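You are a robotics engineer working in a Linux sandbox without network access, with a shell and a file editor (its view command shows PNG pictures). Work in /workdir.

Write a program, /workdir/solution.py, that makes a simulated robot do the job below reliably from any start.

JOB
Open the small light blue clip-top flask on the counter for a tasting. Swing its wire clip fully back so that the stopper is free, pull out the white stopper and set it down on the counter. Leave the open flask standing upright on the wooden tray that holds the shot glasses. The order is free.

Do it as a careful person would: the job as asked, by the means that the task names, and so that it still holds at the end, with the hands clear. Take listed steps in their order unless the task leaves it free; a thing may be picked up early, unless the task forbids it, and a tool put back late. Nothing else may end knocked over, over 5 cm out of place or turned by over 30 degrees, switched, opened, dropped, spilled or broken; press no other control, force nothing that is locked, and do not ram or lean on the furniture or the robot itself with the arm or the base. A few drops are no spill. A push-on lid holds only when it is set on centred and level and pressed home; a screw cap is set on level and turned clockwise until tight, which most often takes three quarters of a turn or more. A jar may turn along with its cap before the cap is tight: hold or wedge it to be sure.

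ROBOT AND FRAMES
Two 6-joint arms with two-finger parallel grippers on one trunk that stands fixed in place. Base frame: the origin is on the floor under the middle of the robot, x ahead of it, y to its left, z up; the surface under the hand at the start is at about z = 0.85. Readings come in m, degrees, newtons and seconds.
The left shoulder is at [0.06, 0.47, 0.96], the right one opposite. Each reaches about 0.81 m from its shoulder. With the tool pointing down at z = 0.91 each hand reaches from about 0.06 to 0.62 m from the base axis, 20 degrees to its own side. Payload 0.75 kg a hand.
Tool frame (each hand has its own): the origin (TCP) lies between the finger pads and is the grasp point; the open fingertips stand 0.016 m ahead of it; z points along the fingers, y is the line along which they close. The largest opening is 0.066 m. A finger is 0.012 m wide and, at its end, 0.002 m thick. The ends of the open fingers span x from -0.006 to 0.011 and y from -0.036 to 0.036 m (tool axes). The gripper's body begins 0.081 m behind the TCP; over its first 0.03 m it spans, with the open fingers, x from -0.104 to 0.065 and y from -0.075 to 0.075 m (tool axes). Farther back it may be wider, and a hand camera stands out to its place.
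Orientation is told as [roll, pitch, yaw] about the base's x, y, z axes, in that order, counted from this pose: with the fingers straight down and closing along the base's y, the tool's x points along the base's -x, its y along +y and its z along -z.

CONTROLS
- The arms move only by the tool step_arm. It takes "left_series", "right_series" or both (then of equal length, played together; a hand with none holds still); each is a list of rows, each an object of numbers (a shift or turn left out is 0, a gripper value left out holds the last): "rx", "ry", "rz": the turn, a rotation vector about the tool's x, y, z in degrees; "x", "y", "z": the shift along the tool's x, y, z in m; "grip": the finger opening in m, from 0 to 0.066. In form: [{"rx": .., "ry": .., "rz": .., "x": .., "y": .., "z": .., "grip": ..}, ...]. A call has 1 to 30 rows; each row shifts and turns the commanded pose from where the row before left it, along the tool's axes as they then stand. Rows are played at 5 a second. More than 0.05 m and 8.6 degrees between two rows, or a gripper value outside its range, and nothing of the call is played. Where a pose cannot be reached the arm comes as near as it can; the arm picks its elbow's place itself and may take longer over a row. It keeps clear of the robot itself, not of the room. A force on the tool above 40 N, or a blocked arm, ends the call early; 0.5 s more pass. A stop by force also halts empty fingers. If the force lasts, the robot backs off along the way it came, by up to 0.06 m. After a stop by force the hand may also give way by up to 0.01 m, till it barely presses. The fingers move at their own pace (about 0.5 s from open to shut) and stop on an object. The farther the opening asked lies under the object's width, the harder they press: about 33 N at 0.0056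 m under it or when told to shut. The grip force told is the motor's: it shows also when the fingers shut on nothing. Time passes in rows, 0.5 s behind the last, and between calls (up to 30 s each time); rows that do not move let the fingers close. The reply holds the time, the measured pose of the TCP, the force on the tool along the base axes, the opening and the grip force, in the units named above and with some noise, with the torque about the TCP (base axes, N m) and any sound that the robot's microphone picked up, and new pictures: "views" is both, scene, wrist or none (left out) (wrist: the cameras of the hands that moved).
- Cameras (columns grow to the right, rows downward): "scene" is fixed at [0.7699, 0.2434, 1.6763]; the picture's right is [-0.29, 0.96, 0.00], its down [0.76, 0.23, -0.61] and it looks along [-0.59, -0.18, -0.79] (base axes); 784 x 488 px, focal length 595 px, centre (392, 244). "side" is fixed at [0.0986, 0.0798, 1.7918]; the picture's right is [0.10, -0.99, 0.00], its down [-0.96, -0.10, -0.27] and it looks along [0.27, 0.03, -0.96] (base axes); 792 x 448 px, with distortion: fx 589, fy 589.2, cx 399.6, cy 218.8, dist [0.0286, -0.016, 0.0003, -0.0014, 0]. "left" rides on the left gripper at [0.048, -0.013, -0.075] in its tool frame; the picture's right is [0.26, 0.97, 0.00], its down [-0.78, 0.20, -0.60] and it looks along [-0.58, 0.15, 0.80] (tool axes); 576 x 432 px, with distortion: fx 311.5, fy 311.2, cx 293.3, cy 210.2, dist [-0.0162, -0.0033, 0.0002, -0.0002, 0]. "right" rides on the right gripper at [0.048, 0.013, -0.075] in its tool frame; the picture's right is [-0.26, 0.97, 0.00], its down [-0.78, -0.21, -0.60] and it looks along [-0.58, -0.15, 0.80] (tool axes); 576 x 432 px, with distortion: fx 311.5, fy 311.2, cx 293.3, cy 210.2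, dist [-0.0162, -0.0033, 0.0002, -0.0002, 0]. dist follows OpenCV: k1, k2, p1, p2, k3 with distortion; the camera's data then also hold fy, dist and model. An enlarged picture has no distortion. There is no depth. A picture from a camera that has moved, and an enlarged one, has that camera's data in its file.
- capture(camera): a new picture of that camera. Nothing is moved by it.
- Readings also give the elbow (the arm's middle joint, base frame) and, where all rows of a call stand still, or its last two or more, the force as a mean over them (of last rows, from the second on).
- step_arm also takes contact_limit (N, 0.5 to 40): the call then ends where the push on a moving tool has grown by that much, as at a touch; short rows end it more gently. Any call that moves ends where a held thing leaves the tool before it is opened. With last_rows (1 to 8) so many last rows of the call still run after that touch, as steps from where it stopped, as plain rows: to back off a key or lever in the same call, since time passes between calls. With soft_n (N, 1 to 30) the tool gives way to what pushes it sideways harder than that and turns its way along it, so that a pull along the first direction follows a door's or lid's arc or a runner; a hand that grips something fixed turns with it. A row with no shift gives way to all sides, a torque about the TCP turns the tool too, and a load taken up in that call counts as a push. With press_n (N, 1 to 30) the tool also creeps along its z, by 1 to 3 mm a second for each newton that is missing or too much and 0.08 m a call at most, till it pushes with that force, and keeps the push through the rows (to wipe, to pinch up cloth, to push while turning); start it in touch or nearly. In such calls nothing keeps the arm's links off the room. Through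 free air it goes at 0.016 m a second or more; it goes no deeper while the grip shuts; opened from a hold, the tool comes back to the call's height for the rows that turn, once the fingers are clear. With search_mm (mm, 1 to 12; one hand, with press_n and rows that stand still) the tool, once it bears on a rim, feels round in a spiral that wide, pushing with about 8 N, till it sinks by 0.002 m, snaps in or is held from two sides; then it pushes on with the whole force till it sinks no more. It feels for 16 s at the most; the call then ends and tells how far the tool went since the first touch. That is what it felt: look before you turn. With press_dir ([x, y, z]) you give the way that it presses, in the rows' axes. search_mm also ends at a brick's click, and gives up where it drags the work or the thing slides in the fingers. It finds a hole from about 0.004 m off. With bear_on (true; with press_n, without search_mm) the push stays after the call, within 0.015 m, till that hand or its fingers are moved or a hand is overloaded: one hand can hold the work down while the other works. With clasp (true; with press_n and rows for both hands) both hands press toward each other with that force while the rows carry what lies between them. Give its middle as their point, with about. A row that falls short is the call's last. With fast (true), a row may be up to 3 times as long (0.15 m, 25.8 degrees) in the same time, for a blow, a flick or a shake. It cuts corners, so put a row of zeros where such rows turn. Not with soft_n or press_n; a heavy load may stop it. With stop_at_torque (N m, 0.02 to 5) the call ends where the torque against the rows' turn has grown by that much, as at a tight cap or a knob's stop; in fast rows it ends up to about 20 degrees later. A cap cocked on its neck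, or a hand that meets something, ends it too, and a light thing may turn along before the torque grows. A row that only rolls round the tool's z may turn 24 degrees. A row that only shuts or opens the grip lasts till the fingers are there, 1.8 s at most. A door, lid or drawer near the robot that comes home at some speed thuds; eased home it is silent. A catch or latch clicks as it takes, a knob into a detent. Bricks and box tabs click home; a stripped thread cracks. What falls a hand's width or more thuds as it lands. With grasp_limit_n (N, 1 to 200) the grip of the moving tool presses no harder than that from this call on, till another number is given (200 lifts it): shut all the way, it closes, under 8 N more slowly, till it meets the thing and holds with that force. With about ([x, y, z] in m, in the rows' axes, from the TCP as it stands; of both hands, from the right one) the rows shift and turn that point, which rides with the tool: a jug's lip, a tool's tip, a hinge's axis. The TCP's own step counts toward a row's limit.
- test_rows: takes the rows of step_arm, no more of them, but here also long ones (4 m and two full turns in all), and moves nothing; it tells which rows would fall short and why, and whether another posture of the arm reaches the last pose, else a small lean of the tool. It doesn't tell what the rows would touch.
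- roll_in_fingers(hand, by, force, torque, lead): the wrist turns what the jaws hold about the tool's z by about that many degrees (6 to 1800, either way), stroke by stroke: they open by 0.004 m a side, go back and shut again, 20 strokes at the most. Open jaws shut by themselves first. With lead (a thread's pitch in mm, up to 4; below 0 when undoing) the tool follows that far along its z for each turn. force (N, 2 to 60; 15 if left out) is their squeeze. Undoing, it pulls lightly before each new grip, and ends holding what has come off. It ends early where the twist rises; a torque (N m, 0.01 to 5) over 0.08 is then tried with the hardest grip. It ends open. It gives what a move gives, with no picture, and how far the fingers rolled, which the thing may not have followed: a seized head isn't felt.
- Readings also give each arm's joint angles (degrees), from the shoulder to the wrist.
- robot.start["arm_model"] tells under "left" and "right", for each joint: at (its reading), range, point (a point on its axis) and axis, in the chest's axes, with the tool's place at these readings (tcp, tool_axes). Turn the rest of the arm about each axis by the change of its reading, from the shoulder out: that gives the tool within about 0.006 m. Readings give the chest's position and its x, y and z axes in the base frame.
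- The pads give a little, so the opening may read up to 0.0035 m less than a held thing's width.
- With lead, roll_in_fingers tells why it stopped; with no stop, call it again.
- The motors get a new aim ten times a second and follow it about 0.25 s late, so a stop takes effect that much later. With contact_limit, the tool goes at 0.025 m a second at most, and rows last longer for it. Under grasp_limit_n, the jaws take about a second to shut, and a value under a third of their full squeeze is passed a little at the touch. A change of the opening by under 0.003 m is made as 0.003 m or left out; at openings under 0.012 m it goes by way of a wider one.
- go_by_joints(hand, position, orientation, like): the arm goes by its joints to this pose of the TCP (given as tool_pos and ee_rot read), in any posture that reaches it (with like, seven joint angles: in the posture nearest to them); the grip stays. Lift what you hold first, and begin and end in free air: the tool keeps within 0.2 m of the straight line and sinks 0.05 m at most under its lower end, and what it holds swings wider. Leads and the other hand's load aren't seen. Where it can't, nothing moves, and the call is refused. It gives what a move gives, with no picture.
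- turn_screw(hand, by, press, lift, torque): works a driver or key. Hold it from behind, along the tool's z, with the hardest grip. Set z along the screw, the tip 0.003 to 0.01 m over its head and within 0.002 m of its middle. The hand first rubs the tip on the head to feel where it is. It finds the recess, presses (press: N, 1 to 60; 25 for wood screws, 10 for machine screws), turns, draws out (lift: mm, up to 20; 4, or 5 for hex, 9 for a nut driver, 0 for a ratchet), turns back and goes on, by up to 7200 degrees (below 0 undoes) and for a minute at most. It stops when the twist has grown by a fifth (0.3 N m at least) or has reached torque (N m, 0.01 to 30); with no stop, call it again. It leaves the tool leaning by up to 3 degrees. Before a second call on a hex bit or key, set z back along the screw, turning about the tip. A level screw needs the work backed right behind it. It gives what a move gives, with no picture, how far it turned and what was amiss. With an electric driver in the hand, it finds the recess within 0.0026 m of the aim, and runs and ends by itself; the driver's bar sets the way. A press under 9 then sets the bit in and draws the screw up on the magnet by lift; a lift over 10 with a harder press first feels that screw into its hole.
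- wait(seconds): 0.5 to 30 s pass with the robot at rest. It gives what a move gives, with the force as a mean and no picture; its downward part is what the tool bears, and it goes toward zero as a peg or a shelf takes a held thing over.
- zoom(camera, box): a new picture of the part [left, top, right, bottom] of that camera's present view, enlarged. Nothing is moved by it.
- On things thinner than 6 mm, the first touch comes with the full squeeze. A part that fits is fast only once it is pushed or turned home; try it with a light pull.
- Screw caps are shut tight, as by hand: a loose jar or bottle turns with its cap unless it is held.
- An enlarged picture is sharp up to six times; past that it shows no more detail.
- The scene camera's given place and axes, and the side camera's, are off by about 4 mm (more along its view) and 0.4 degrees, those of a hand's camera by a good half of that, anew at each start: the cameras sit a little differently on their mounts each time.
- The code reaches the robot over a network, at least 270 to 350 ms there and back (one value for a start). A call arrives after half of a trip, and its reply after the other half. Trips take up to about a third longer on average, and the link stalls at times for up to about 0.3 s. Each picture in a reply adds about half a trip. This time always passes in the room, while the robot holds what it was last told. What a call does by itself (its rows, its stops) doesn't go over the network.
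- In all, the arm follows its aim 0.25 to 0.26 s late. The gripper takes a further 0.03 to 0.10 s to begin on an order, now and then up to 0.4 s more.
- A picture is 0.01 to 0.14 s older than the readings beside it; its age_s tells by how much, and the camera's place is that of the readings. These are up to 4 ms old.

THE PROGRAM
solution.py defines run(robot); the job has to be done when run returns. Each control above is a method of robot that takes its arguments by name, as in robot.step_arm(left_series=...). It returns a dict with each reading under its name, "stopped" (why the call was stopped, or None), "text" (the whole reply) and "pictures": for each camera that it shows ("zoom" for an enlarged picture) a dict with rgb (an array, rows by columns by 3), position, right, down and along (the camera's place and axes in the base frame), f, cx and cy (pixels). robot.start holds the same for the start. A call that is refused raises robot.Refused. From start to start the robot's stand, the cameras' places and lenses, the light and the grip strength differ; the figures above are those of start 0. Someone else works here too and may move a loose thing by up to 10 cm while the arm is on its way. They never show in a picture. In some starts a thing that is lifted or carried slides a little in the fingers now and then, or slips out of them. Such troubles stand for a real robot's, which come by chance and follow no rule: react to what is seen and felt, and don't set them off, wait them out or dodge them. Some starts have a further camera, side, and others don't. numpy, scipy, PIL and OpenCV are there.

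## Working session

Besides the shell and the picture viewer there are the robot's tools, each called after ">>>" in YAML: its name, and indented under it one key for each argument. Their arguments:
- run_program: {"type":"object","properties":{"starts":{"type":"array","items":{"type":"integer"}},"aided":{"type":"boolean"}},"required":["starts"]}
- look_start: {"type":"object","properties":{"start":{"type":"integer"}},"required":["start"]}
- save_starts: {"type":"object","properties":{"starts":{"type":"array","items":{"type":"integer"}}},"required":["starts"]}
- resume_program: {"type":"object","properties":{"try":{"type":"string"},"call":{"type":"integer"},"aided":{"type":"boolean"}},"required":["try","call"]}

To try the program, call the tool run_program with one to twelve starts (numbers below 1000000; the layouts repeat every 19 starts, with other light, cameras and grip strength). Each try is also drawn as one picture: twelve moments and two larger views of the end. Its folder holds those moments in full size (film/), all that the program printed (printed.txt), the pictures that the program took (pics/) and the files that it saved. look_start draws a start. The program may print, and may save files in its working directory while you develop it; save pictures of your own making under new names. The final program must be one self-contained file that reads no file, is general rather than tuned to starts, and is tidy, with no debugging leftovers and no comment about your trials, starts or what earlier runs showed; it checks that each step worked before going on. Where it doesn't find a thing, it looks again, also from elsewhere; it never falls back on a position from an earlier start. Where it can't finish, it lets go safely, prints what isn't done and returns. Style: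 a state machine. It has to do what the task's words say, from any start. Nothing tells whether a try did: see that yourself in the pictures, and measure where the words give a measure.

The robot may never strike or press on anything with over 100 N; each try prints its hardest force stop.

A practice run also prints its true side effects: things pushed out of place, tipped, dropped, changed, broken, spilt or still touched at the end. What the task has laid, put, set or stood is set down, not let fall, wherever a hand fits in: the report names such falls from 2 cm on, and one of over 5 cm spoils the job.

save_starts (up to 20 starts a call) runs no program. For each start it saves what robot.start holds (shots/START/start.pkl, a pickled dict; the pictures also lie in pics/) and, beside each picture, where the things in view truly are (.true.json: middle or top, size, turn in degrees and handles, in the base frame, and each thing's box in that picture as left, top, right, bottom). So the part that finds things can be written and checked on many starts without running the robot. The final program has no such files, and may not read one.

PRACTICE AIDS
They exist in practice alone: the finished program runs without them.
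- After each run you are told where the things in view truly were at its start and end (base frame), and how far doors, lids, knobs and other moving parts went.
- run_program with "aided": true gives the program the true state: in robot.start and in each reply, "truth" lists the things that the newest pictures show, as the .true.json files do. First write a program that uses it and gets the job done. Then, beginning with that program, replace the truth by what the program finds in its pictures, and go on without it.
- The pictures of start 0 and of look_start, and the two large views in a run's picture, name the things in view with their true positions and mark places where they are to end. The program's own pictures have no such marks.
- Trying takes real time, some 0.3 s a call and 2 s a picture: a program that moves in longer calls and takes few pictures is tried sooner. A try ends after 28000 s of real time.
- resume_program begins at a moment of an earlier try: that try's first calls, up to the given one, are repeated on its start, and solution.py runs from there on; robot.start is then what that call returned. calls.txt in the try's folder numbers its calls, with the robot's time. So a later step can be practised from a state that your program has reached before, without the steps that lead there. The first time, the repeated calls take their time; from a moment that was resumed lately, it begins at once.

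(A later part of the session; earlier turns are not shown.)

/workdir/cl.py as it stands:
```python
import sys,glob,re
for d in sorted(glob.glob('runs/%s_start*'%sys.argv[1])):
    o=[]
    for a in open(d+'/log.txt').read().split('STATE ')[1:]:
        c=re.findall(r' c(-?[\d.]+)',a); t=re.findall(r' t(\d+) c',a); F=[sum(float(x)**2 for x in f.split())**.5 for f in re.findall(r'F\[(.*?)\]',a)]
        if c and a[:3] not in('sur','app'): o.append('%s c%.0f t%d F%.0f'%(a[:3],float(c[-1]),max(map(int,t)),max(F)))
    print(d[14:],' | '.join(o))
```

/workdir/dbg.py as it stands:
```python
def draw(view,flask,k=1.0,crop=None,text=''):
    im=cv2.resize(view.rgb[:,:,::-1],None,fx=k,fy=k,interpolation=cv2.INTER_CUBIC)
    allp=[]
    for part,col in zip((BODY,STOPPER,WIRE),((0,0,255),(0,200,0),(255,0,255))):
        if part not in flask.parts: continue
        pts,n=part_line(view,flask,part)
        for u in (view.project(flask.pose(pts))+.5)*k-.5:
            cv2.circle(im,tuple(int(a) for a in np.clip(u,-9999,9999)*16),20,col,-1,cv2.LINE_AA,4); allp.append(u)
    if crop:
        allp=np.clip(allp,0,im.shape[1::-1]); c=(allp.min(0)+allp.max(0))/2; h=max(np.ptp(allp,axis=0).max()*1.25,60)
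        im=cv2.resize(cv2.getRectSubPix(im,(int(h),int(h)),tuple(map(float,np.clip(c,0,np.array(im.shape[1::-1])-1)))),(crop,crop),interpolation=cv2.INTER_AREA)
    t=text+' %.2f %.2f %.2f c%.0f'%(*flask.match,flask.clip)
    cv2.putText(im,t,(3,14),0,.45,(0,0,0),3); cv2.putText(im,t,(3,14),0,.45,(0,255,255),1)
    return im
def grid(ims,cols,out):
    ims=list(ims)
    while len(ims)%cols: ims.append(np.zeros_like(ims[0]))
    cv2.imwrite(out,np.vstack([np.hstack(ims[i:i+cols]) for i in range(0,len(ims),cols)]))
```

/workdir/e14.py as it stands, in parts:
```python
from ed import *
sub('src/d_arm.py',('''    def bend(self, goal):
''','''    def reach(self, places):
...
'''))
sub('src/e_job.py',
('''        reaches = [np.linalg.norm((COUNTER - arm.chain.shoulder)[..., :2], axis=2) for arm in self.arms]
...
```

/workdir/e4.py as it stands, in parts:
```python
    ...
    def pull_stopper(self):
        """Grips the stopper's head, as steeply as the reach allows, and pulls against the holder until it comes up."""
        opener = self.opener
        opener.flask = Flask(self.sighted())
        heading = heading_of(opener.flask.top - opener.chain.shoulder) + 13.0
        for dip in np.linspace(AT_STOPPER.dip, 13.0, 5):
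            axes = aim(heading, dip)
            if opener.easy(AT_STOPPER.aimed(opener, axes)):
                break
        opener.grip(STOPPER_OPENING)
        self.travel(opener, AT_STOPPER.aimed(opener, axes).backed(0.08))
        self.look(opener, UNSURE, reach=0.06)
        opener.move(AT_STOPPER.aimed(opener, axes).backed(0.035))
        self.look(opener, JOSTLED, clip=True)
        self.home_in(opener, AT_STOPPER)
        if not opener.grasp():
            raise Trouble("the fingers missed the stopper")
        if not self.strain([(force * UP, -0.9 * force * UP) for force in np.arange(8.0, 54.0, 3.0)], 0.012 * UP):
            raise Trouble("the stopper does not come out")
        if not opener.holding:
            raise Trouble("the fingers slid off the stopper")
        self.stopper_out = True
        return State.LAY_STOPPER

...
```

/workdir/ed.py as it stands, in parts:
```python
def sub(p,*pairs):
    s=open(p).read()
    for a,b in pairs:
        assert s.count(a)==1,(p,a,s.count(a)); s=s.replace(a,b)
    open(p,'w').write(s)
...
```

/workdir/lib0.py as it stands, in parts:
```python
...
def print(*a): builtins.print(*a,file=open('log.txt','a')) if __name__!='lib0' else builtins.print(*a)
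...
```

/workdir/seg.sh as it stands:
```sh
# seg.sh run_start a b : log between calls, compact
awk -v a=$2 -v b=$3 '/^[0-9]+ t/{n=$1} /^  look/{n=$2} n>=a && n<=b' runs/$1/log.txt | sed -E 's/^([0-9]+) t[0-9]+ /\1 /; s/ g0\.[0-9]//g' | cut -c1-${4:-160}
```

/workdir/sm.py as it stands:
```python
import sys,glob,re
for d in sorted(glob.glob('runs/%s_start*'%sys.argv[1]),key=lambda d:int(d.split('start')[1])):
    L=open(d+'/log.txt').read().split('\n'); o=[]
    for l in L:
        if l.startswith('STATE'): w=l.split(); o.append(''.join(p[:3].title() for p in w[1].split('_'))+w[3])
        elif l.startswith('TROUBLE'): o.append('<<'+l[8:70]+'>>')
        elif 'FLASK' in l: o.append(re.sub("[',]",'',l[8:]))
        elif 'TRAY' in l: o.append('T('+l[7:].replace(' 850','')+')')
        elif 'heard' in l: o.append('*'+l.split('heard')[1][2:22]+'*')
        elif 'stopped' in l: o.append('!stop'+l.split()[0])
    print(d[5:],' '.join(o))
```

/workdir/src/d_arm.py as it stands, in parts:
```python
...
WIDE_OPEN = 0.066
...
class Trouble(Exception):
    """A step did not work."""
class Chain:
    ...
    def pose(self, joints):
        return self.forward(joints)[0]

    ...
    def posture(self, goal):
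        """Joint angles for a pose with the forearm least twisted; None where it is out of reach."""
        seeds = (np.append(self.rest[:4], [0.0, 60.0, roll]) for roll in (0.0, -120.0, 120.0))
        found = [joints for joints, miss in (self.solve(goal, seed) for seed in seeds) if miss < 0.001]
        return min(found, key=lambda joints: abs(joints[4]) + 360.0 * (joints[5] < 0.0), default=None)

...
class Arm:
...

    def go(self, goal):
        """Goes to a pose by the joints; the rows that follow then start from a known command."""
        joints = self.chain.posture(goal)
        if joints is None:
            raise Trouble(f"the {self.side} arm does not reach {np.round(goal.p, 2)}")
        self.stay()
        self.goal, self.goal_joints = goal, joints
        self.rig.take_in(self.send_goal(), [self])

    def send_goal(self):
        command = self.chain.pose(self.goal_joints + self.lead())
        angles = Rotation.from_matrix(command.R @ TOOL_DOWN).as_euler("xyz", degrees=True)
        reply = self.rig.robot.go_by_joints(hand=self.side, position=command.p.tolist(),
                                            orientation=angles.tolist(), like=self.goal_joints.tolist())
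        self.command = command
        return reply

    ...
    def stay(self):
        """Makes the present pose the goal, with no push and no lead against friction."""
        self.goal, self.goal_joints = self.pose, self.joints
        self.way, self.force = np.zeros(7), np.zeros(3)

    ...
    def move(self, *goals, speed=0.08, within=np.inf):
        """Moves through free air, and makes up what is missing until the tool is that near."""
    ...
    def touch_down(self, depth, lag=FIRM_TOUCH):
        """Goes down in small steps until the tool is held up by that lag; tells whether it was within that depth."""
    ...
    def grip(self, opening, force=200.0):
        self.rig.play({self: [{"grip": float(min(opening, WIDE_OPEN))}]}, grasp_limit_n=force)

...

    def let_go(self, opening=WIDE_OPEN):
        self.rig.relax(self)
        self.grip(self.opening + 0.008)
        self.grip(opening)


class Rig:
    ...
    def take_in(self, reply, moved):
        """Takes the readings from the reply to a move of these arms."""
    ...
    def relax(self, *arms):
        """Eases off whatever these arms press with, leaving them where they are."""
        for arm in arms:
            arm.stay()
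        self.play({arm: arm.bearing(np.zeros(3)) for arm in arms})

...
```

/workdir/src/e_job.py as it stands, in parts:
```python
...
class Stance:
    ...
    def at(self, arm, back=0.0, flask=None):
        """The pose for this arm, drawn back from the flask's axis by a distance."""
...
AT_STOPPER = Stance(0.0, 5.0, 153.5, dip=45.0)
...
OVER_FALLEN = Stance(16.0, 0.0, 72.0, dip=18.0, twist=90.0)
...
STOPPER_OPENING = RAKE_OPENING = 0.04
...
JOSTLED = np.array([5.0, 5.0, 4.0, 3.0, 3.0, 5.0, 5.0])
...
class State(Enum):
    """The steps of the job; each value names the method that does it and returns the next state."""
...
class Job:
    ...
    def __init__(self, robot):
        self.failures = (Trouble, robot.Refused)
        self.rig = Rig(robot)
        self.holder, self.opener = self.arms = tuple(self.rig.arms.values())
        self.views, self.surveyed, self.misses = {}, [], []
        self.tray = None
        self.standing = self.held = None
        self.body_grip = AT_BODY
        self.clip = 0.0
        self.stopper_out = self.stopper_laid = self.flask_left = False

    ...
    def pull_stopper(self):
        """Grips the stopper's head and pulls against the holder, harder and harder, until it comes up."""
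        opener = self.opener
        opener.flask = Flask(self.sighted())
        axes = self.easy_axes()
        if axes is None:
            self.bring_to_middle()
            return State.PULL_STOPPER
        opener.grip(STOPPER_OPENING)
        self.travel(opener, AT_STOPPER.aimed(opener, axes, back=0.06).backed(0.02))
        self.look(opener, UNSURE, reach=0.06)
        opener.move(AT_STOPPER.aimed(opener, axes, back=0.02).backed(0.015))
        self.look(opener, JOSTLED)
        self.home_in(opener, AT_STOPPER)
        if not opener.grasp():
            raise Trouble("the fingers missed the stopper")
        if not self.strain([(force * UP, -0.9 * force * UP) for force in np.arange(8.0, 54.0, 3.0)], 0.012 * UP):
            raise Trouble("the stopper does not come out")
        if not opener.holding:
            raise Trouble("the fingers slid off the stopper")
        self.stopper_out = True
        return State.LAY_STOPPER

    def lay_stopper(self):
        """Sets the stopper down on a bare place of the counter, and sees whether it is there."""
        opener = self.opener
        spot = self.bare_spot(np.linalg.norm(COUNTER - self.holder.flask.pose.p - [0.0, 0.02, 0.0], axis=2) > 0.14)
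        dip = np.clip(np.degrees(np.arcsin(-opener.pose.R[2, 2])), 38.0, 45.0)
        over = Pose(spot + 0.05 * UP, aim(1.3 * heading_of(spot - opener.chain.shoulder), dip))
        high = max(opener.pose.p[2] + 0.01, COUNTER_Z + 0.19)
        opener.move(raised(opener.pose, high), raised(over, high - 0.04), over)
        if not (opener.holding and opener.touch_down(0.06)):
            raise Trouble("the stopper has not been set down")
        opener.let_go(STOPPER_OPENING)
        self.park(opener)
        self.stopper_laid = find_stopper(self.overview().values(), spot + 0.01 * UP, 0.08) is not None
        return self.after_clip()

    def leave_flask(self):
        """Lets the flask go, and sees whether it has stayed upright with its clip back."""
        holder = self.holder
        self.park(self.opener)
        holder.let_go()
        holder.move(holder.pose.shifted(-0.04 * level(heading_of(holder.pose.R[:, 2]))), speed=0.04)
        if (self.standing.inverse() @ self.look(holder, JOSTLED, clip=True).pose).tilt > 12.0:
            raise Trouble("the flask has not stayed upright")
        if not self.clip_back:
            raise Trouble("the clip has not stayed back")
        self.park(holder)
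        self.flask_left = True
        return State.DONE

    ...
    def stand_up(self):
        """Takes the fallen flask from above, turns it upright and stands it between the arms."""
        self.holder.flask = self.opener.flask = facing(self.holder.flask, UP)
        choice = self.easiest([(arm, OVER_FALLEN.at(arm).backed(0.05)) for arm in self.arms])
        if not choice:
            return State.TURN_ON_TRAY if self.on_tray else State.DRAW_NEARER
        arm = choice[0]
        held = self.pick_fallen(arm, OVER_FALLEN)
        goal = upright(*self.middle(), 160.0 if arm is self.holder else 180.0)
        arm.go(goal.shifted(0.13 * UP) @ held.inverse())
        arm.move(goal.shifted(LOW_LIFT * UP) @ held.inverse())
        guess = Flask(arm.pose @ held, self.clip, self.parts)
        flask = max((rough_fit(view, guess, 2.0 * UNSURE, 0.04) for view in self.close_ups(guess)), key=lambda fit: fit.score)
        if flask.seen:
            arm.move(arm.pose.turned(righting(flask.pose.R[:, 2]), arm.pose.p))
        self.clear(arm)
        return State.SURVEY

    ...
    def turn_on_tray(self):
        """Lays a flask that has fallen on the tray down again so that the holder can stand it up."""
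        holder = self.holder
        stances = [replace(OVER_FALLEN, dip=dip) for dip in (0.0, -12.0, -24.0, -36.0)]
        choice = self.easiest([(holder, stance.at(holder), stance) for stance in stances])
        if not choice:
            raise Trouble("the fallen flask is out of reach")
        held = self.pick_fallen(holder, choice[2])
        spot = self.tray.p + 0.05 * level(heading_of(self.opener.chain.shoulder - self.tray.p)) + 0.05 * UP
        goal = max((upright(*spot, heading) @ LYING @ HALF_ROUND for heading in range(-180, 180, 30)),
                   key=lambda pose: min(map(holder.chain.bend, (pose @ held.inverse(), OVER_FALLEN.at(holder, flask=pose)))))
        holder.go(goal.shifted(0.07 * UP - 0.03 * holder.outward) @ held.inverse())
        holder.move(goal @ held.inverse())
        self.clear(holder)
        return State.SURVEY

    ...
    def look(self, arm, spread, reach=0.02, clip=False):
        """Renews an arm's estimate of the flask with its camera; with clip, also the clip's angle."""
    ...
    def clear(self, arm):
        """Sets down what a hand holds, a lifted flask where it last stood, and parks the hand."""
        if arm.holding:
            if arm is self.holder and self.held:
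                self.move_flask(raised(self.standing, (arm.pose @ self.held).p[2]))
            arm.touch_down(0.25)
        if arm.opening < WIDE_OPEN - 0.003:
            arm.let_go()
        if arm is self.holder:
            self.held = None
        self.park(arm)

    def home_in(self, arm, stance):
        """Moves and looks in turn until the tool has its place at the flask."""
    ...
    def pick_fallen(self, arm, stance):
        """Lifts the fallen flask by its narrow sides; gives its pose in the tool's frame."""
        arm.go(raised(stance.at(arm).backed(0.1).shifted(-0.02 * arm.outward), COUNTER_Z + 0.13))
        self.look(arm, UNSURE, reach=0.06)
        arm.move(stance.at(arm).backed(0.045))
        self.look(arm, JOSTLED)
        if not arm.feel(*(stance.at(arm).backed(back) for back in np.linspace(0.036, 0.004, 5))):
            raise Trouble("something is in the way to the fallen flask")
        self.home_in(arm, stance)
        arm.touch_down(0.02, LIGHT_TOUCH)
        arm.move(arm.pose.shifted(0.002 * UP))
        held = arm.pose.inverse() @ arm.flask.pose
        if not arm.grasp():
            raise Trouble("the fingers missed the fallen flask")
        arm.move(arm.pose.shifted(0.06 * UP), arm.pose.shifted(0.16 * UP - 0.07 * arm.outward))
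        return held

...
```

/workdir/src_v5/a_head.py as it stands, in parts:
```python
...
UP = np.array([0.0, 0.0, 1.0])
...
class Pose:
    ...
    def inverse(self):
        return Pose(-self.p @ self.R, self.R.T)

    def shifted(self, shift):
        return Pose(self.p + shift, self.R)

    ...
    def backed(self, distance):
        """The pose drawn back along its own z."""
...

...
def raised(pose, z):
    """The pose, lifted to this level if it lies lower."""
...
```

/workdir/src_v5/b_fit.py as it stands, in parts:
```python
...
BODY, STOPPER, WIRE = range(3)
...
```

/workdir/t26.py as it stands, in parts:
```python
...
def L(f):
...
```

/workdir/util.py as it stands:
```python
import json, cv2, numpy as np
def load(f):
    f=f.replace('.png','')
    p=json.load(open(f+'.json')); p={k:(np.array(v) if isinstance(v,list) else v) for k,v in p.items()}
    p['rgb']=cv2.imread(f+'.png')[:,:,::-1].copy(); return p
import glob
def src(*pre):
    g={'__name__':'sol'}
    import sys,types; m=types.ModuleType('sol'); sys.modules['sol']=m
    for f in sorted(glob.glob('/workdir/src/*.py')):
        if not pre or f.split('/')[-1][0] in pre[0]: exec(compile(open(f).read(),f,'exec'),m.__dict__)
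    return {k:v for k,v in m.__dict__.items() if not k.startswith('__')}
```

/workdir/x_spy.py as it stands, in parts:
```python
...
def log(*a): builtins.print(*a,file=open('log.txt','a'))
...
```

```bash
cd /workdir && cat > t45.py <<'E'
from t26 import *
import re,multiprocessing as mp
def one(a):
    f,tag,true=a
    d,vs,old,tool=L(f); g=d['g']
    arm=types.SimpleNamespace(flask=g,side=d['side'],holding=False)
    job=types.SimpleNamespace(misses=[],parts=(BODY,) if d['out'] else (BODY,STOPPER),clip=g.clip,rig=types.SimpleNamespace(view=lambda c:vs[0],close_up=lambda *a:vs[1]))
    try: fl=Job.look(job,arm,d['spread'],**{**d['k'],'clip':True})
    except Trouble as e: return f,tag,true,-1,0
    return f,tag,true,fl.clip,fl.match[WIRE]
if __name__=='__main__':
    A=[]
    for r in sys.argv[1:]:
        for d in sorted(glob.glob('runs/%s_start*'%r)):
            st=None;c=0;k=0
            for l in open(d+'/log.txt'):
                if l.startswith('STATE'): st=l.split()[1];k=0
                m=re.search(r' c(\d+\.\d)',l)
                if m: c=float(m[1])
                if l.startswith('  look'):
                    k+=1
                    if (st,k) in (('steady_flask',2),('pull_stopper',1),('pull_stopper',2),('leave_flask',1)): A.append((d+'/look%03d.pkl'%int(l.split()[1]),st[:3]+str(k),c))
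    R=mp.Pool(2).map(one,A,4); last=None
    for f,tag,true,c,m in R:
        d=f.split('/')[1]
        if d!=last: print('\n'+d,end=' '); last=d
        print('%s %.0f:%+.0f(%.0f)'%(tag,true,c-true,m*100),end=' ')
E
python3 t45.py 033 034 035 045
```

```text
033_start33 ste2 85:+1(57) pul1 84:-0(57) pul2 84:-0(58) lea1 84:-0(59) 
033_start34 ste2 84:+0(49) pul1 84:-0(57) pul2 85:+0(57) lea1 85:-0(55) 
033_start35 ste2 85:-1(49) pul1 85:-0(52) pul2 85:-1(52) lea1 85:+0(49) 
033_start36 ste2 85:+2(45) pul1 85:-1(51) pul2 85:-1(51) lea1 85:+2(46) 
033_start37 ste2 85:-0(52) pul1 85:-1(52) pul2 85:-1(53) lea1 81:+0(54) 
033_start38 ste2 84:-1(37) pul1 84:-1(54) pul2 84:-0(55) lea1 84:+1(51) 
033_start39 ste2 84:+2(48) pul1 84:-0(55) pul2 84:-0(50) lea1 84:+2(48) 
033_start40 ste2 85:+1(47) pul1 83:-0(54) pul2 83:-1(56) lea1 84:+1(49) 
034_start11 ste2 85:+0(48) pul1 85:-1(55) pul2 85:-1(52) lea1 84:+0(55) 
034_start13 ste2 80:-0(49) pul1 80:-0(44) pul2 80:-0(48) lea1 76:+3(53) 
034_start18 ste2 85:+0(51) pul1 85:-1(54) pul2 85:-0(55) 
034_start3 ste2 85:+2(38) pul1 84:-1(55) pul2 84:-0(55) lea1 84:+0(47) 
034_start9 ste2 56:-1(50) ste2 85:+1(53) pul1 85:-0(48) pul2 85:-1(53) lea1 85:+2(50) 
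035_start41 ste2 81:-0(47) pul1 85:-1(55) pul2 85:-0(54) lea1 85:-0(51) 
035_start42 ste2 85:-1(53) pul1 85:+0(50) pul2 85:+0(53) lea1 85:-0(49) 
035_start43 ste2 85:+3(41) pul1 85:+0(50) pul2 85:-0(54) lea1 85:+1(46) 
035_start45 ste2 85:+1(51) pul1 85:-0(52) pul2 85:-0(51) lea1 85:-0(49) 
035_start46 ste2 82:+0(52) pul1 83:-0(52) pul2 83:+0(47) lea1 83:-1(54) 
045_start49 ste2 85:+0(41) pul1 85:+0(48) pul2 85:+0(47) lea1 85:-0(46) 
045_start50 ste2 85:-1(45) pul1 85:-0(49) pul2 85:-0(48) lea1 85:-3(55) 
045_start51 ste2 85:+0(55) pul1 85:-1(53) pul2 85:-0(54) lea1 85:+0(56) 
045_start52 ste2 85:+1(43) pul1 85:-0(50) pul2 85:+0(53) lea1 85:+1(48) 
045_start53 ste2 84:-85(0) 
045_start54 ste2 79:+5(46) pul1 79:-1(45) pul2 79:-0(42) lea1 79:+1(52) 
045_start55 ste2 85:+2(50) pul1 84:-1(46) pul2 84:-2(50) lea1 84:+1(51) 
045_start56 ste2 85:+0(46) pul1 84:-0(52) pul2 84:-0(57) lea1 85:+1(50) 
```

```bash
cd /workdir && sh seg.sh 045_start53 155 186 150; echo; sh seg.sh 045_start53 401 545 130 | grep -E 'GO|look|STATE|stop|TROUBLE|L[1-9][0-9]|heard'
```

```text
155 GO left 403 86 988 j 50 30 0 60 -4 86 -96 
  look 157 l d [-12.9 6.8 26.1] r [-0.9 1.0 -0.5] m 78 61 18 clip 83 tool [96.8 9.5 99.3] h-179
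158 L4 [411 79 947] j(61 -3 82 -98) F[-3 2 4] w65.9 | f[414 75 893] y120 t74 c81.4 s[354 39 910] 74 
  look 160 l d [-0.3 -0.3 0.7] r [0.0 0.4 -0.0] m 80 56 16 clip 83 tool [57.1 1.1 85.3] h180
161 L3 [412 78 940] j(62 -3 81 -98) F[4 -4 7] w65.9 | f[414 75 893] y120 t74 c81.4 s[354 39 910] 74 
162 L3 [413 78 932] j(63 -3 80 -98) F[4 -4 6] w65.9 | f[414 75 893] y120 t74 c81.4 s[354 39 910] 74 
163 L3 [414 78 924] j(63 -3 79 -98) F[4 -4 6] w65.9 | f[414 75 893] y120 t74 c81.4 s[354 39 910] 74 
164 L3 [415 78 916] j(64 -3 77 -98) F[2 -5 8] w65.9 | f[414 75 893] y120 t74 c81.4 s[354 39 910] 74 
165 L3 [415 77 915] j(65 -3 76 -98) F[6 -8 16] w64.8 | f[414 75 893] y120 t74 c81.4 s[354 39 910] 74 
166 L3 [416 77 915] j(65 -3 76 -98) F[3 -4 17] w64.4 | f[414 75 893] y120 t74 c81.4 s[354 39 910] 74 
167 L3 [416 77 914] j(65 -3 76 -98) F[-10 11 14] w64.8 | f[414 75 893] y120 t74 c81.4 s[354 39 910] 74 
168 L3 [416 77 914] j(65 -3 76 -98) F[-2 3 18] w64.8 | f[414 75 893] y120 t74 c81.4 s[355 39 910] 74 
  look 170 l d [0.5 -0.6 0.0] r [-0.0 0.0 0.0] m 81 37 10 clip 83 tool [26.4 -0.9 74.1] h-179
171 L2 [416 77 915] j(64 -3 76 -98) F[-10 12 12] w64.4 | f[414 75 893] y120 t74 c81.4 s[355 39 910] 74 
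172 L2 [416 76 914] j(65 -3 76 -98) F[5 -6 22] w64.4 | f[415 74 893] y120 t74 c81.4 s[355 38 910] 74 
173 L2 [416 76 914] j(65 -3 76 -98) F[-7 10 15] w64.4 | f[415 74 893] y120 t74 c81.4 s[355 38 910] 74 
  look 175 l d [0.7 -0.6 0.2] r [-0.0 0.0 0.1] m 80 40 10 clip 83 tool [26.3 -1.0 74.1] h-179
176 L2 [416 76 915] j(64 -3 76 -98) F[-17 19 7] w64.8 | f[415 74 893] y120 t74 c81.4 s[355 38 910] 74 
177 L2 [416 76 915] j(64 -3 76 -98) F[-4 3 13] w64.8 | f[415 74 893] y120 t74 c81.4 s[355 38 910] 74 
178 L2 [416 76 915] j(64 -3 77 -98) F[-16 19 7] w65.2 | f[415 74 893] y120 t74 c81.4 s[355 38 910] 74 
  look 180 l d [-0.2 -0.5 -0.2] r [-0.0 0.0 0.0] m 81 45 9 clip 83 tool [26.8 -0.8 73.9] h-179
181 L2 [416 76 915] j(64 -3 77 -98) F[-1 1 15] w64.8 | f[415 74 893] y120 t74 c81.4 s[355 38 910] 74 
182 L2 [417 76 915] j(64 -3 77 -98) F[-5 7 13] w64.8 | f[415 74 893] y120 t74 c81.4 s[355 38 910] 74 
183 L2 [417 76 915] j(64 -3 77 -98) F[-0 2 15] w64.8 | f[415 74 893] y120 t74 c81.4 s[355 38 910] 74 
  look 185 l d [0.2 0.0 0.0] r [0.0 0.0 0.0] m 80 44 9 clip 83 tool [26.8 -0.9 74.0] h-179
TROUBLE stand_up the left hand does not get to its place at the flask
STATE recover call 185
186 L6 [416 76 915] j(64 -3 77 -98) F[-0 2 4] w64.8 R6 [301 -270 1110] j(116 32 66 -54) F[0 2 -4] w65.9 | f[415 74 893] y120 t74 c81.4 s[356 38 910] 7

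401 GO left 442 84 988 j 40 42 0 40 13 98 -102 
  look 403 l d [-14.9 7.1 27.3] r [-1.5 1.7 -0.5] m 81 59 13 clip 83 tool [104.8 6.9 70.4] h-180
  look 406 l d [0.3 0.5 0.6] r [0.3 -0.2 0.0] m 81 49 8 clip 83 tool [56.9 0.4 71.8] h179
  look 416 l d [0.9 0.1 0.9] r [-0.1 0.1 -0.2] m 73 44 12 clip 83 tool [19.6 0.2 72.7] h-180
  look 421 l d [0.2 -0.6 -0.2] r [-0.0 0.1 0.1] m 73 42 12 clip 83 tool [19.8 -0.0 72.2] h-180
  look 426 l d [0.2 -0.4 0.1] r [-0.0 0.0 0.0] m 73 42 12 clip 83 tool [19.6 0.0 72.2] h-180
  look 431 l d [0.1 0.1 0.1] r [-0.0 -0.0 -0.0] m 73 45 12 clip 83 tool [19.6 0.3 72.4] h-180
436 L2 [431 59 918] j(52 15 84 -104) F[0 -1 -2] w16.9 g33.2 | f[427 59 894] y128 t73 c81.5 s[370 19 911] 73 stopped in row 2 (left
437 GO left 430 58 918 j 43 43 0 52 15 84 -103 
438 L13 [383 108 1075] j(51 15 101 -100) F[20 -19 7] w16.9 g33.3 | f[379 108 1050] y128 t73 c81.5 s[322 69 1067] 73 
439 GO left 428 171 994 j 39 24 0 69 1 88 -171 
456 L12 [433 162 1068] j(50 1 102 -171) F[-20 15 -13] w65.5 | f[453 149 876] y59 t90 c81.5 s[392 186 873] 90 
457 GO left 301 269 1111 j 22 -28 0 116 31 66 -54 
STATE survey call 457
458 GO left 301 269 1110 j 22 -28 0 116 31 66 -54 
459 GO right 301 -270 1110 j 22 -28 0 116 32 67 -54 
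STATE stand_up call 463
464 GO left 428 172 989 j 40 15 0 84 -2 69 -171 
  look 466 l d [-6.8 4.6 -3.7] r [-3.0 -4.0 -0.9] m 79 38 32 clip 83 tool [116.7 2.9 107.2] h180
  look 469 l d [-0.5 -1.8 -0.8] r [-0.6 -0.7 0.8] m 80 31 34 clip 83 tool [58.6 -0.1 85.6] h-180
  look 477 l d [-0.2 -0.7 -0.5] r [-0.1 -0.1 0.2] m 79 28 26 clip 83 tool [16.7 1.2 71.8] h180
487 L13 [400 193 1037] j(92 -2 67 -171) F[14 -11 2] w49.7 g31.1 | f[398 193 1035] y59 t90 c81.5 s[337 229 1031] 90 
TROUBLE stand_up it found no way there; nothing moved
STATE recover call 487
489 GO right 301 -270 1110 j 22 -28 0 116 32 67 -54 
541 L13 [370 214 1074] j(94 -2 72 -170) F[0 0 -9] w65.5 | f[415 193 893] y48 t74 c81.5 s[364 241 909] 74 
542 GO left 301 270 1108 j 22 -28 0 116 31 66 -54 
STATE survey call 542
543 GO left 301 270 1108 j 22 -28 0 116 31 66 -54 
544 GO right 301 -270 1110 j 22 -28 0 116 32 67 -54 
STATE stand_up call 548
```

```bash
cd /workdir && sh seg.sh 045_start53 548 600 130 | grep -E 'GO|STATE|stop|TROUBLE|L[1-9][0-9]|heard'; cat > e15.py <<'E'
from ed import *
sub('src/d_arm.py',('''    def let_go(self, opening=WIDE_OPEN):
        self.rig.relax(self)
        self.grip(self.opening + 0.008)
        self.grip(opening)
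''','''    def let_go(self, slack=0.008):
        """Opens by a little and draws back before it opens wide, so that no finger drags at what it held."""
        self.rig.relax(self)
        self.grip(self.opening + slack)
        self.move(self.pose.backed(0.02).shifted(-0.002 * UP), speed=0.03)
        self.grip(WIDE_OPEN)
'''))
sub('src/e_job.py',
('opener.let_go(STOPPER_OPENING)','opener.let_go(slack=0.02)'),
('holder.pose.shifted(-0.04 * level','holder.pose.shifted(-0.022 * level'),
('''            arm.touch_down(0.25)
        if arm.opening < WIDE_OPEN - 0.003:
            arm.let_go()
''','''            arm.touch_down(0.25)
            arm.let_go()
        else:
            arm.grip(WIDE_OPEN)
'''),
('''        self.look(opener, JOSTLED)
        self.home_in(opener, AT_STOPPER)
''','''        self.look(opener, JOSTLED, clip=True)
        if not self.clip_back:
            return State.SWING_CLIP
        self.home_in(opener, AT_STOPPER)
'''),
('''        if not choice:
            return State.TURN_ON_TRAY if self.on_tray else State.DRAW_NEARER
''','''        if self.on_tray and (self.pick_failed or not choice):
            return State.TURN_ON_TRAY
        if not choice:
            return State.DRAW_NEARER
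'''),
('replace(OVER_FALLEN, dip=dip)','replace(OVER_FALLEN, z=55.0, dip=dip)'),
('''        arm.go(raised(stance.at(arm).backed(0.1)''','''        self.pick_failed = True
        arm.go(raised(stance.at(arm).backed(0.1)'''),
('''            raise Trouble("the fingers missed the fallen flask")
''','''            raise Trouble("the fingers missed the fallen flask")
        self.pick_failed = False
'''),
('self.stopper_out = self.stopper_laid = self.flask_left = False','self.stopper_out = self.stopper_laid = self.flask_left = self.pick_failed = False'),
)
E
python3 e15.py && sh mk.sh && python3 -c "import solution"
```

```text
549 GO left 402 212 985 j 38 10 0 91 -1 72 173 
575 L13 [365 235 1048] j(89 -1 85 174) F[0 1 -11] w48.2 g32.1 | f[361 238 1050] y47 t75 c81.5 s[311 287 1066] 75 
576 GO left 409 -77 1030 j 70 36 0 68 -74 49 90 
595 L14 [342 -37 1071] j(84 -80 55 97) F[2 2 -9] w65.9 | f[405 -74 920] y-95 t0 c81.6 s[408 -74 991] 0 
596 GO left 302 270 1110 j 22 -27 0 115 31 66 -54 
597 GO right 301 -270 1110 j 22 -28 0 116 32 67 -54 
598 GO left 302 270 1110 j 22 -27 0 115 31 66 -54 
```

```bash
cd /workdir && cat > e16.py <<'E'
from ed import *
sub('src/d_arm.py',('''    def go(self, goal):
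        """Goes to a pose by the joints; the rows that follow then start from a known command."""
        joints = self.chain.posture(goal)
        if joints is None:
            raise Trouble(f"the {self.side} arm does not reach {np.round(goal.p, 2)}")
        self.stay()
        self.goal, self.goal_joints = goal, joints
        self.rig.take_in(self.send_goal(), [self])
''','''    def go(self, goal, roll_first=False):
        """Goes to a pose by the joints; the rows that follow then start from a known command."""
        final = self.chain.posture(goal)
        if final is None:
            raise Trouble(f"the {self.side} arm does not reach {np.round(goal.p, 2)}")
        for joints in [np.append(self.joints[:6], final[6])] * roll_first + [final]:
            self.stay()
            self.goal, self.goal_joints = self.chain.pose(joints), joints
            self.rig.take_in(self.send_goal(), [self])
'''))
sub('src/e_job.py',('arm.go(goal.shifted(0.13 * UP) @ held.inverse())','arm.go(goal.shifted(0.13 * UP) @ held.inverse(), roll_first=True)'))
E
python3 e16.py && sh mk.sh && python3 -c "import solution"
```

```text
(no output)
```

>>> run_program:
  starts: [53,54,57,58,59,60,61,62]
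  aided: true

```text
start 53: the program ran to its end; ended at 329 s after 203 calls; force stops 0; side effects: none; picture: runs/046_start53/film.png
truly, at the start (base frame, m): wire clip middle [0.44, -0.06, 0.988], turned to 0.0 degrees (shut 0.0, open 85.0); blue clip top flask middle [0.436, -0.06, 0.92], turned -90.0 degrees; wooden tray middle [0.48, 0.2, 0.881], turned -90.0 degrees; bottle stopper middle [0.44, -0.06, 0.991], turned -90.0 degrees; shot glass middle [0.44, 0.31, 0.889], turned -90.0 degrees; shot glass middle [0.54, 0.31, 0.889], turned -90.0 degrees
truly, at the end (base frame, m): wire clip middle [0.423, 0.122, 0.975], turned to 85.0 degrees (shut 0.0, open 85.0); blue clip top flask middle [0.442, 0.13, 0.929], turned -69.0 degrees; wooden tray middle [0.48, 0.2, 0.881], turned -90.0 degrees; shot glass middle [0.44, 0.31, 0.889], turned -90.0 degrees; shot glass middle [0.54, 0.31, 0.889], turned -90.0 degrees; bottle stopper middle [0.425, -0.057, 0.858], turned -74.0 degrees; certificate card middle [0.58, -0.36, 0.85], its own corners [[0.549, -0.293, 0.85], [0.536, -0.419, 0.85], [0.611, -0.427, 0.85], [0.624, -0.301, 0.85]], 100% lying open; top base unit drawer middle [0.479, -0.405, 0.735], slid to 0.0 (shut 0.0, open 0.475)
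truly, parts that move: wire clip turns from 0 (shut) to 85 (open) degrees: 0 at the start, 0 to 85 on the way, 85 at the end; top base unit drawer slides from 0 (shut) to 475 (open) mm: 0 at the start, 0 to 0 on the way, 0 at the end; second base unit drawer slides from 0 (shut) to 475 (open) mm: 0 at the start, 0 to 0 on the way, 0 at the end

start 54: the program ran to its end; ended at 304 s after 199 calls; force stops 0; side effects: none; picture: runs/046_start54/film.png
truly, at the start (base frame, m): wire clip middle [0.44, -0.06, 0.988], turned to 0.0 degrees (shut 0.0, open 85.0); blue clip top flask middle [0.436, -0.06, 0.92], turned -90.0 degrees; wooden tray middle [0.48, 0.2, 0.881], turned -90.0 degrees; bottle stopper middle [0.44, -0.06, 0.991], turned -90.0 degrees; shot glass middle [0.44, 0.31, 0.889], turned -90.0 degrees; shot glass middle [0.54, 0.31, 0.889], turned -90.0 degrees
truly, at the end (base frame, m): wire clip middle [0.419, 0.122, 0.975], turned to 84.7 degrees (shut 0.0, open 85.0); blue clip top flask middle [0.439, 0.128, 0.929], turned -74.0 degrees; wooden tray middle [0.48, 0.2, 0.881], turned -90.0 degrees; shot glass middle [0.44, 0.31, 0.889], turned -90.0 degrees; shot glass middle [0.54, 0.31, 0.889], turned -90.0 degrees; bottle stopper middle [0.399, -0.039, 0.858], turned -76.0 degrees; certificate card middle [0.58, -0.36, 0.85], its own corners [[0.549, -0.293, 0.85], [0.536, -0.419, 0.85], [0.611, -0.427, 0.85], [0.624, -0.301, 0.85]], 100% lying open; top base unit drawer middle [0.479, -0.405, 0.735], slid to 0.0 (shut 0.0, open 0.475)
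truly, parts that move: wire clip turns from 0 (shut) to 85 (open) degrees: 0 at the start, 0 to 85 on the way, 84.7 at the end; top base unit drawer slides from 0 (shut) to 475 (open) mm: 0 at the start, 0 to 0 on the way, 0 at the end; base unit door turns from 0 (shut) to 108 (open) degrees: 0 at the start, 0 to 0 on the way, 0 at the end

start 57: the program ran to its end; ended at 319 s after 211 calls; force stops 0; side effects: none; picture: runs/046_start57/film.png
truly, at the start (base frame, m): wire clip middle [0.39, -0.06, 0.988], turned to 0.0 degrees (shut 0.0, open 85.0); blue clip top flask middle [0.386, -0.06, 0.92], turned -90.0 degrees; wooden tray middle [0.43, 0.2, 0.881], turned -90.0 degrees; bottle stopper middle [0.39, -0.06, 0.991], turned -90.0 degrees; shot glass middle [0.39, 0.31, 0.889], turned -90.0 degrees; shot glass middle [0.49, 0.31, 0.889], turned -90.0 degrees; certificate card middle [0.53, -0.36, 0.85], its own corners [[0.499, -0.293, 0.85], [0.486, -0.419, 0.85], [0.561, -0.427, 0.85], [0.574, -0.301, 0.85]], 100% lying open
truly, at the end (base frame, m): wire clip middle [0.389, 0.147, 0.975], turned to 84.7 degrees (shut 0.0, open 85.0); blue clip top flask middle [0.407, 0.155, 0.929], turned -64.0 degrees; wooden tray middle [0.43, 0.2, 0.881], turned -90.0 degrees; shot glass middle [0.39, 0.31, 0.889], turned -90.0 degrees; shot glass middle [0.49, 0.31, 0.889], turned -90.0 degrees; bottle stopper middle [0.423, -0.044, 0.858], turned -74.0 degrees; certificate card middle [0.53, -0.36, 0.85], its own corners [[0.499, -0.293, 0.85], [0.486, -0.419, 0.85], [0.561, -0.427, 0.85], [0.574, -0.301, 0.85]], 100% lying open; certificate card middle [0.55, -0.5, 0.85], its own corners [[0.508, -0.439, 0.85], [0.517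, -0.566, 0.85], [0.592, -0.561, 0.85], [0.583, -0.434, 0.85]], 100% lying open
truly, parts that move: wire clip turns from 0 (shut) to 85 (open) degrees: 0 at the start, 0 to 85 on the way, 84.7 at the end

start 58: the program ran to its end; ended at 409 s after 274 calls; force stops 0; side effects: none; picture: runs/046_start58/film.png
truly, at the start (base frame, m): wire clip middle [0.49, -0.01, 0.988], turned to 0.0 degrees (shut 0.0, open 85.0); blue clip top flask middle [0.486, -0.01, 0.92], turned -90.0 degrees; wooden tray middle [0.53, 0.25, 0.881], turned -90.0 degrees; bottle stopper middle [0.49, -0.01, 0.991], turned -90.0 degrees; shot glass middle [0.49, 0.36, 0.889], turned -90.0 degrees
truly, at the end (base frame, m): wire clip middle [0.458, 0.151, 0.975], turned to 85.0 degrees (shut 0.0, open 85.0); blue clip top flask middle [0.475, 0.16, 0.929], turned -61.0 degrees; wooden tray middle [0.53, 0.25, 0.881], turned -90.0 degrees; shot glass middle [0.49, 0.36, 0.889], turned -90.0 degrees; bottle stopper middle [0.437, -0.054, 0.858], turned -68.0 degrees; shot glass middle [0.59, 0.36, 0.889], turned -90.0 degrees; certificate card middle [0.63, -0.31, 0.85], its own corners [[0.599, -0.243, 0.85], [0.585, -0.369, 0.85], [0.661, -0.377, 0.85], [0.674, -0.251, 0.85]], 100% lying open
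truly, parts that move: wire clip turns from 0 (shut) to 85 (open) degrees: 0 at the start, 0 to 85 on the way, 85 at the end; top base unit drawer slides from 0 (shut) to 475 (open) mm: 0 at the start, 0 to 0 on the way, 0 at the end

start 59: the program ran to its end; ended at 323 s after 208 calls; force stops 0; side effects: none; picture: runs/046_start59/film.png
truly, at the start (base frame, m): wire clip middle [0.44, -0.06, 0.988], turned to 0.0 degrees (shut 0.0, open 85.0); blue clip top flask middle [0.436, -0.06, 0.92], turned -90.0 degrees; wooden tray middle [0.48, 0.2, 0.881], turned -90.0 degrees; bottle stopper middle [0.44, -0.06, 0.991], turned -90.0 degrees; shot glass middle [0.44, 0.31, 0.889], turned -90.0 degrees; shot glass middle [0.54, 0.31, 0.889], turned -90.0 degrees
truly, at the end (base frame, m): wire clip middle [0.418, 0.133, 0.975], turned to 85.0 degrees (shut 0.0, open 85.0); blue clip top flask middle [0.437, 0.139, 0.929], turned -73.0 degrees; wooden tray middle [0.48, 0.2, 0.881], turned -90.0 degrees; shot glass middle [0.44, 0.31, 0.889], turned -90.0 degrees; shot glass middle [0.54, 0.31, 0.889], turned -90.0 degrees; bottle stopper middle [0.4, -0.036, 0.858], turned -78.0 degrees; certificate card middle [0.58, -0.36, 0.85], its own corners [[0.549, -0.293, 0.85], [0.536, -0.419, 0.85], [0.611, -0.427, 0.85], [0.624, -0.301, 0.85]], 100% lying open; top base unit drawer middle [0.479, -0.405, 0.735], slid to 0.0 (shut 0.0, open 0.475)
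truly, parts that move: wire clip turns from 0 (shut) to 85 (open) degrees: 0 at the start, 0 to 85 on the way, 85 at the end; top base unit drawer slides from 0 (shut) to 475 (open) mm: 0 at the start, 0 to 0 on the way, 0 at the end; base unit door turns from 0 (shut) to 108 (open) degrees: 0 at the start, 0 to 0 on the way, 0 at the end

start 60: the program ran to its end; ended at 320 s after 210 calls; force stops 0; side effects: none; picture: runs/046_start60/film.png
truly, at the start (base frame, m): wire clip middle [0.39, -0.06, 0.988], turned to 0.0 degrees (shut 0.0, open 85.0); blue clip top flask middle [0.386, -0.06, 0.92], turned -90.0 degrees; wooden tray middle [0.43, 0.2, 0.881], turned -90.0 degrees; bottle stopper middle [0.39, -0.06, 0.991], turned -90.0 degrees; shot glass middle [0.39, 0.31, 0.889], turned -90.0 degrees; shot glass middle [0.49, 0.31, 0.889], turned -90.0 degrees; certificate card middle [0.53, -0.36, 0.85], its own corners [[0.499, -0.293, 0.85], [0.485, -0.419, 0.85], [0.561, -0.427, 0.85], [0.574, -0.301, 0.85]], 100% lying open
truly, at the end (base frame, m): wire clip middle [0.391, 0.145, 0.975], turned to 85.0 degrees (shut 0.0, open 85.0); blue clip top flask middle [0.411, 0.15, 0.929], turned -78.0 degrees; wooden tray middle [0.43, 0.2, 0.881], turned -90.0 degrees; shot glass middle [0.39, 0.31, 0.889], turned -90.0 degrees; shot glass middle [0.49, 0.31, 0.889], turned -90.0 degrees; bottle stopper middle [0.448, -0.059, 0.858], turned -88.0 degrees; certificate card middle [0.53, -0.36, 0.85], its own corners [[0.499, -0.293, 0.85], [0.485, -0.419, 0.85], [0.561, -0.427, 0.85], [0.574, -0.301, 0.85]], 100% lying open; certificate card middle [0.55, -0.5, 0.85], its own corners [[0.508, -0.439, 0.85], [0.516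, -0.566, 0.85], [0.592, -0.561, 0.85], [0.583, -0.434, 0.85]], 100% lying open
truly, parts that move: wire clip turns from 0 (shut) to 85 (open) degrees: 0 at the start, 0 to 85 on the way, 85 at the end; second base unit drawer slides from 0 (shut) to 475 (open) mm: 0 at the start, 0 to 0 on the way, 0 at the end

start 61: the program ran to its end; ended at 394 s after 268 calls; force stops 0; side effects: none; picture: runs/046_start61/film.png
truly, at the start (base frame, m): wire clip middle [0.49, -0.01, 0.988], turned to 0.0 degrees (shut 0.0, open 85.0); blue clip top flask middle [0.486, -0.01, 0.92], turned -90.0 degrees; wooden tray middle [0.53, 0.25, 0.881], turned -90.0 degrees; bottle stopper middle [0.49, -0.01, 0.991], turned -90.0 degrees; shot glass middle [0.49, 0.36, 0.889], turned -90.0 degrees; kitchen scale tare button middle [0.604, -0.755, 0.869], slid to -0.0 (shut 0.0, open 0.002); ceramic tasting cup middle [0.63, -0.55, 0.879], turned -90.0 degrees; shot glass middle [0.59, 0.36, 0.889], turned -90.0 degrees; funnel middle [0.63, -0.91, 0.912], turned -60.0 degrees; kitchen scale middle [0.69, -0.7, 0.859], turned -90.0 degrees
truly, at the end (base frame, m): wire clip middle [0.45, 0.145, 0.975], turned to 83.6 degrees (shut 0.0, open 85.0); blue clip top flask middle [0.468, 0.153, 0.929], turned -67.0 degrees; wooden tray middle [0.53, 0.25, 0.881], turned -90.0 degrees; shot glass middle [0.49, 0.36, 0.889], turned -90.0 degrees; bottle stopper middle [0.416, -0.04, 0.858], turned -68.0 degrees; shot glass middle [0.59, 0.36, 0.889], turned -90.0 degrees; certificate card middle [0.63, -0.31, 0.85], its own corners [[0.599, -0.243, 0.85], [0.586, -0.369, 0.85], [0.661, -0.377, 0.85], [0.674, -0.251, 0.85]], 100% lying open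; top base unit drawer middle [0.529, -0.355, 0.735], slid to 0.0 (shut 0.0, open 0.475)
truly, parts that move: wire clip turns from 0 (shut) to 85 (open) degrees: 0 at the start, 0 to 85 on the way, 83.6 at the end; kitchen scale tare button slides from 0 (shut) to 2 (open) mm: -0 at the start, -0 to -0 on the way, -0 at the end; top base unit drawer slides from 0 (shut) to 475 (open) mm: 0 at the start, 0 to 0 on the way, 0 at the end; second base unit drawer slides from 0 (shut) to 475 (open) mm: 0 at the start, 0 to 0 on the way, 0 at the end

start 62: the program ran to its end; ended at 298 s after 202 calls; force stops 0; side effects: none; picture: runs/046_start62/film.png
truly, at the start (base frame, m): wire clip middle [0.44, -0.06, 0.988], turned to 0.0 degrees (shut 0.0, open 85.0); blue clip top flask middle [0.436, -0.06, 0.92], turned -90.0 degrees; wooden tray middle [0.48, 0.2, 0.881], turned -90.0 degrees; bottle stopper middle [0.44, -0.06, 0.991], turned -90.0 degrees; kitchen scale tare button middle [0.554, -0.805, 0.869], slid to -0.0 (shut 0.0, open 0.002); shot glass middle [0.44, 0.31, 0.889], turned -90.0 degrees; ceramic tasting cup middle [0.58, -0.6, 0.879], turned -90.0 degrees; kitchen scale middle [0.64, -0.75, 0.859], turned -90.0 degrees; funnel middle [0.58, -0.96, 0.912], turned -60.0 degrees; shot glass middle [0.54, 0.31, 0.889], turned -90.0 degrees; certificate card middle [0.6, -0.5, 0.85], its own corners [[0.558, -0.439, 0.85], [0.566, -0.566, 0.85], [0.642, -0.561, 0.85], [0.633, -0.434, 0.85]], 100% lying open
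truly, at the end (base frame, m): wire clip middle [0.421, 0.126, 0.975], turned to 85.0 degrees (shut 0.0, open 85.0); blue clip top flask middle [0.44, 0.133, 0.929], turned -70.0 degrees; wooden tray middle [0.48, 0.2, 0.881], turned -90.0 degrees; shot glass middle [0.44, 0.31, 0.889], turned -90.0 degrees; shot glass middle [0.54, 0.31, 0.889], turned -90.0 degrees; bottle stopper middle [0.402, -0.033, 0.858], turned -65.0 degrees; certificate card middle [0.58, -0.36, 0.85], its own corners [[0.549, -0.293, 0.85], [0.535, -0.419, 0.85], [0.611, -0.427, 0.85], [0.624, -0.301, 0.85]], 100% lying open; top base unit drawer middle [0.479, -0.405, 0.735], slid to 0.0 (shut 0.0, open 0.475)
truly, parts that move: wire clip turns from 0 (shut) to 85 (open) degrees: 0 at the start, 0 to 85 on the way, 85 at the end; kitchen scale tare button slides from 0 (shut) to 2 (open) mm: -0 at the start, -0 to -0 on the way, -0 at the end; top base unit drawer slides from 0 (shut) to 475 (open) mm: 0 at the start, 0 to 0 on the way, 0 at the end; base unit door turns from 0 (shut) to 108 (open) degrees: 0 at the start, 0 to 0 on the way, 0 at the end
```

```bash
cd /workdir && python3 sm.py 046 | sed -E 's/\([0-9]+ -?[0-9]+ 850 [^)]*\)//g'; python3 cl.py 046
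```

```text
046_start53 Sur0 T(482 202 0)  App6  HolNec17 Pre27 RelCat33 HolBod67 SwiCli83 Car108 T(484 202 0) SteFla132 PulSto148 *pop* LaySto169 LeaFla193
046_start54 Sur0 T(480 206 0)  App6  HolNec17 Pre29 RelCat35 HolBod64 SwiCli81 Car106 T(480 206 0) SteFla130 PulSto147 *pop* LaySto167 LeaFla189
046_start57 Sur0 T(434 202 0)  App6  HolNec17 Pre27 RelCat33 HolBod64 SwiCli80 Car108 T(432 202 0) SteFla133 PulSto154 *pop* *snap* *pop* LaySto182 LeaFla201
046_start58 Sur0 T(532 252 0)  App6  HolNec17 Pre28 RelCat72 HolBod106 <<hold_body the left camera does not find the flask where it was>> Rec112 Sur119 T(532 252 0)  App125  HolBod136 Pre146 SwiCli152 Car176 T(530 252 0) SteFla201 PulSto217 *pop* LaySto240 LeaFla264
046_start59 Sur0 T(482 200 0)  App6  HolNec17 Pre27 RelCat33 HolBod66 SwiCli84 Car111 T(484 200 0) SteFla136 PulSto153 *pop* LaySto176 LeaFla198
046_start60 Sur0 T(434 204 0)  App6  HolNec17 Pre29 RelCat35 HolBod70 SwiCli87 Car111 T(432 202 0) SteFla136 PulSto152 *pop* LaySto178 LeaFla200
046_start61 Sur0 T(534 252 0)  App6  HolNec17 Pre27 RelCat76 HolBod111 SwiCli127 SwiCli149 Car171 T(534 252 0) SteFla196 PulSto214 *pop* LaySto238 LeaFla258
046_start62 Sur0 T(478 204 0)  App6  HolNec17 Pre28 RelCat34 HolBod69 SwiCli85 Car107 T(478 206 0) SteFla132 PulSto149 *pop* LaySto171 LeaFla192
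53 hol c0 t0 F21 | pre c0 t0 F8 | rel c17 t3 F33 | hol c16 t2 F26 | swi c85 t1 F22 | car c85 t1 F19 | ste c85 t3 F16 | pul c85 t1 F19 | lay c85 t1 F18 | lea c85 t1 F16
54 hol c0 t1 F23 | pre c0 t1 F12 | rel c15 t3 F29 | hol c15 t3 F25 | swi c85 t1 F21 | car c85 t2 F22 | ste c84 t1 F17 | pul c84 t1 F23 | lay c85 t1 F17 | lea c85 t1 F16
57 hol c0 t2 F19 | pre c0 t2 F14 | rel c16 t3 F23 | hol c16 t3 F21 | swi c85 t1 F19 | car c85 t2 F18 | ste c84 t2 F16 | pul c85 t2 F21 | lay c85 t2 F15 | lea c85 t2 F15
58 hol c0 t0 F22 | pre c0 t3 F24 | rel c13 t5 F23 | hol c13 t5 F21 | rec c13 t0 F19 | hol c13 t0 F17 | pre c13 t0 F12 | swi c85 t0 F22 | car c85 t1 F20 | ste c85 t3 F16 | pul c85 t1 F19 | lay c85 t1 F16 | lea c85 t1 F16
59 hol c0 t1 F22 | pre c0 t0 F12 | rel c15 t4 F29 | hol c15 t4 F26 | swi c85 t0 F21 | car c85 t2 F19 | ste c85 t2 F17 | pul c85 t1 F23 | lay c85 t0 F19 | lea c85 t0 F16
60 hol c0 t0 F20 | pre c0 t0 F15 | rel c15 t5 F26 | hol c15 t2 F22 | swi c85 t1 F18 | car c85 t2 F17 | ste c85 t1 F16 | pul c85 t0 F21 | lay c85 t0 F18 | lea c85 t1 F17
61 hol c-0 t0 F24 | pre c0 t2 F26 | rel c14 t5 F32 | hol c14 t1 F22 | swi c73 t1 F21 | swi c85 t1 F20 | car c83 t2 F20 | ste c83 t1 F18 | pul c83 t0 F20 | lay c84 t0 F18 | lea c84 t0 F17
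62 hol c0 t0 F19 | pre c0 t0 F13 | rel c14 t5 F24 | hol c15 t1 F23 | swi c85 t0 F21 | car c85 t1 F20 | ste c85 t1 F16 | pul c85 t1 F22 | lay c85 t0 F18 | lea c85 t0 F16
```

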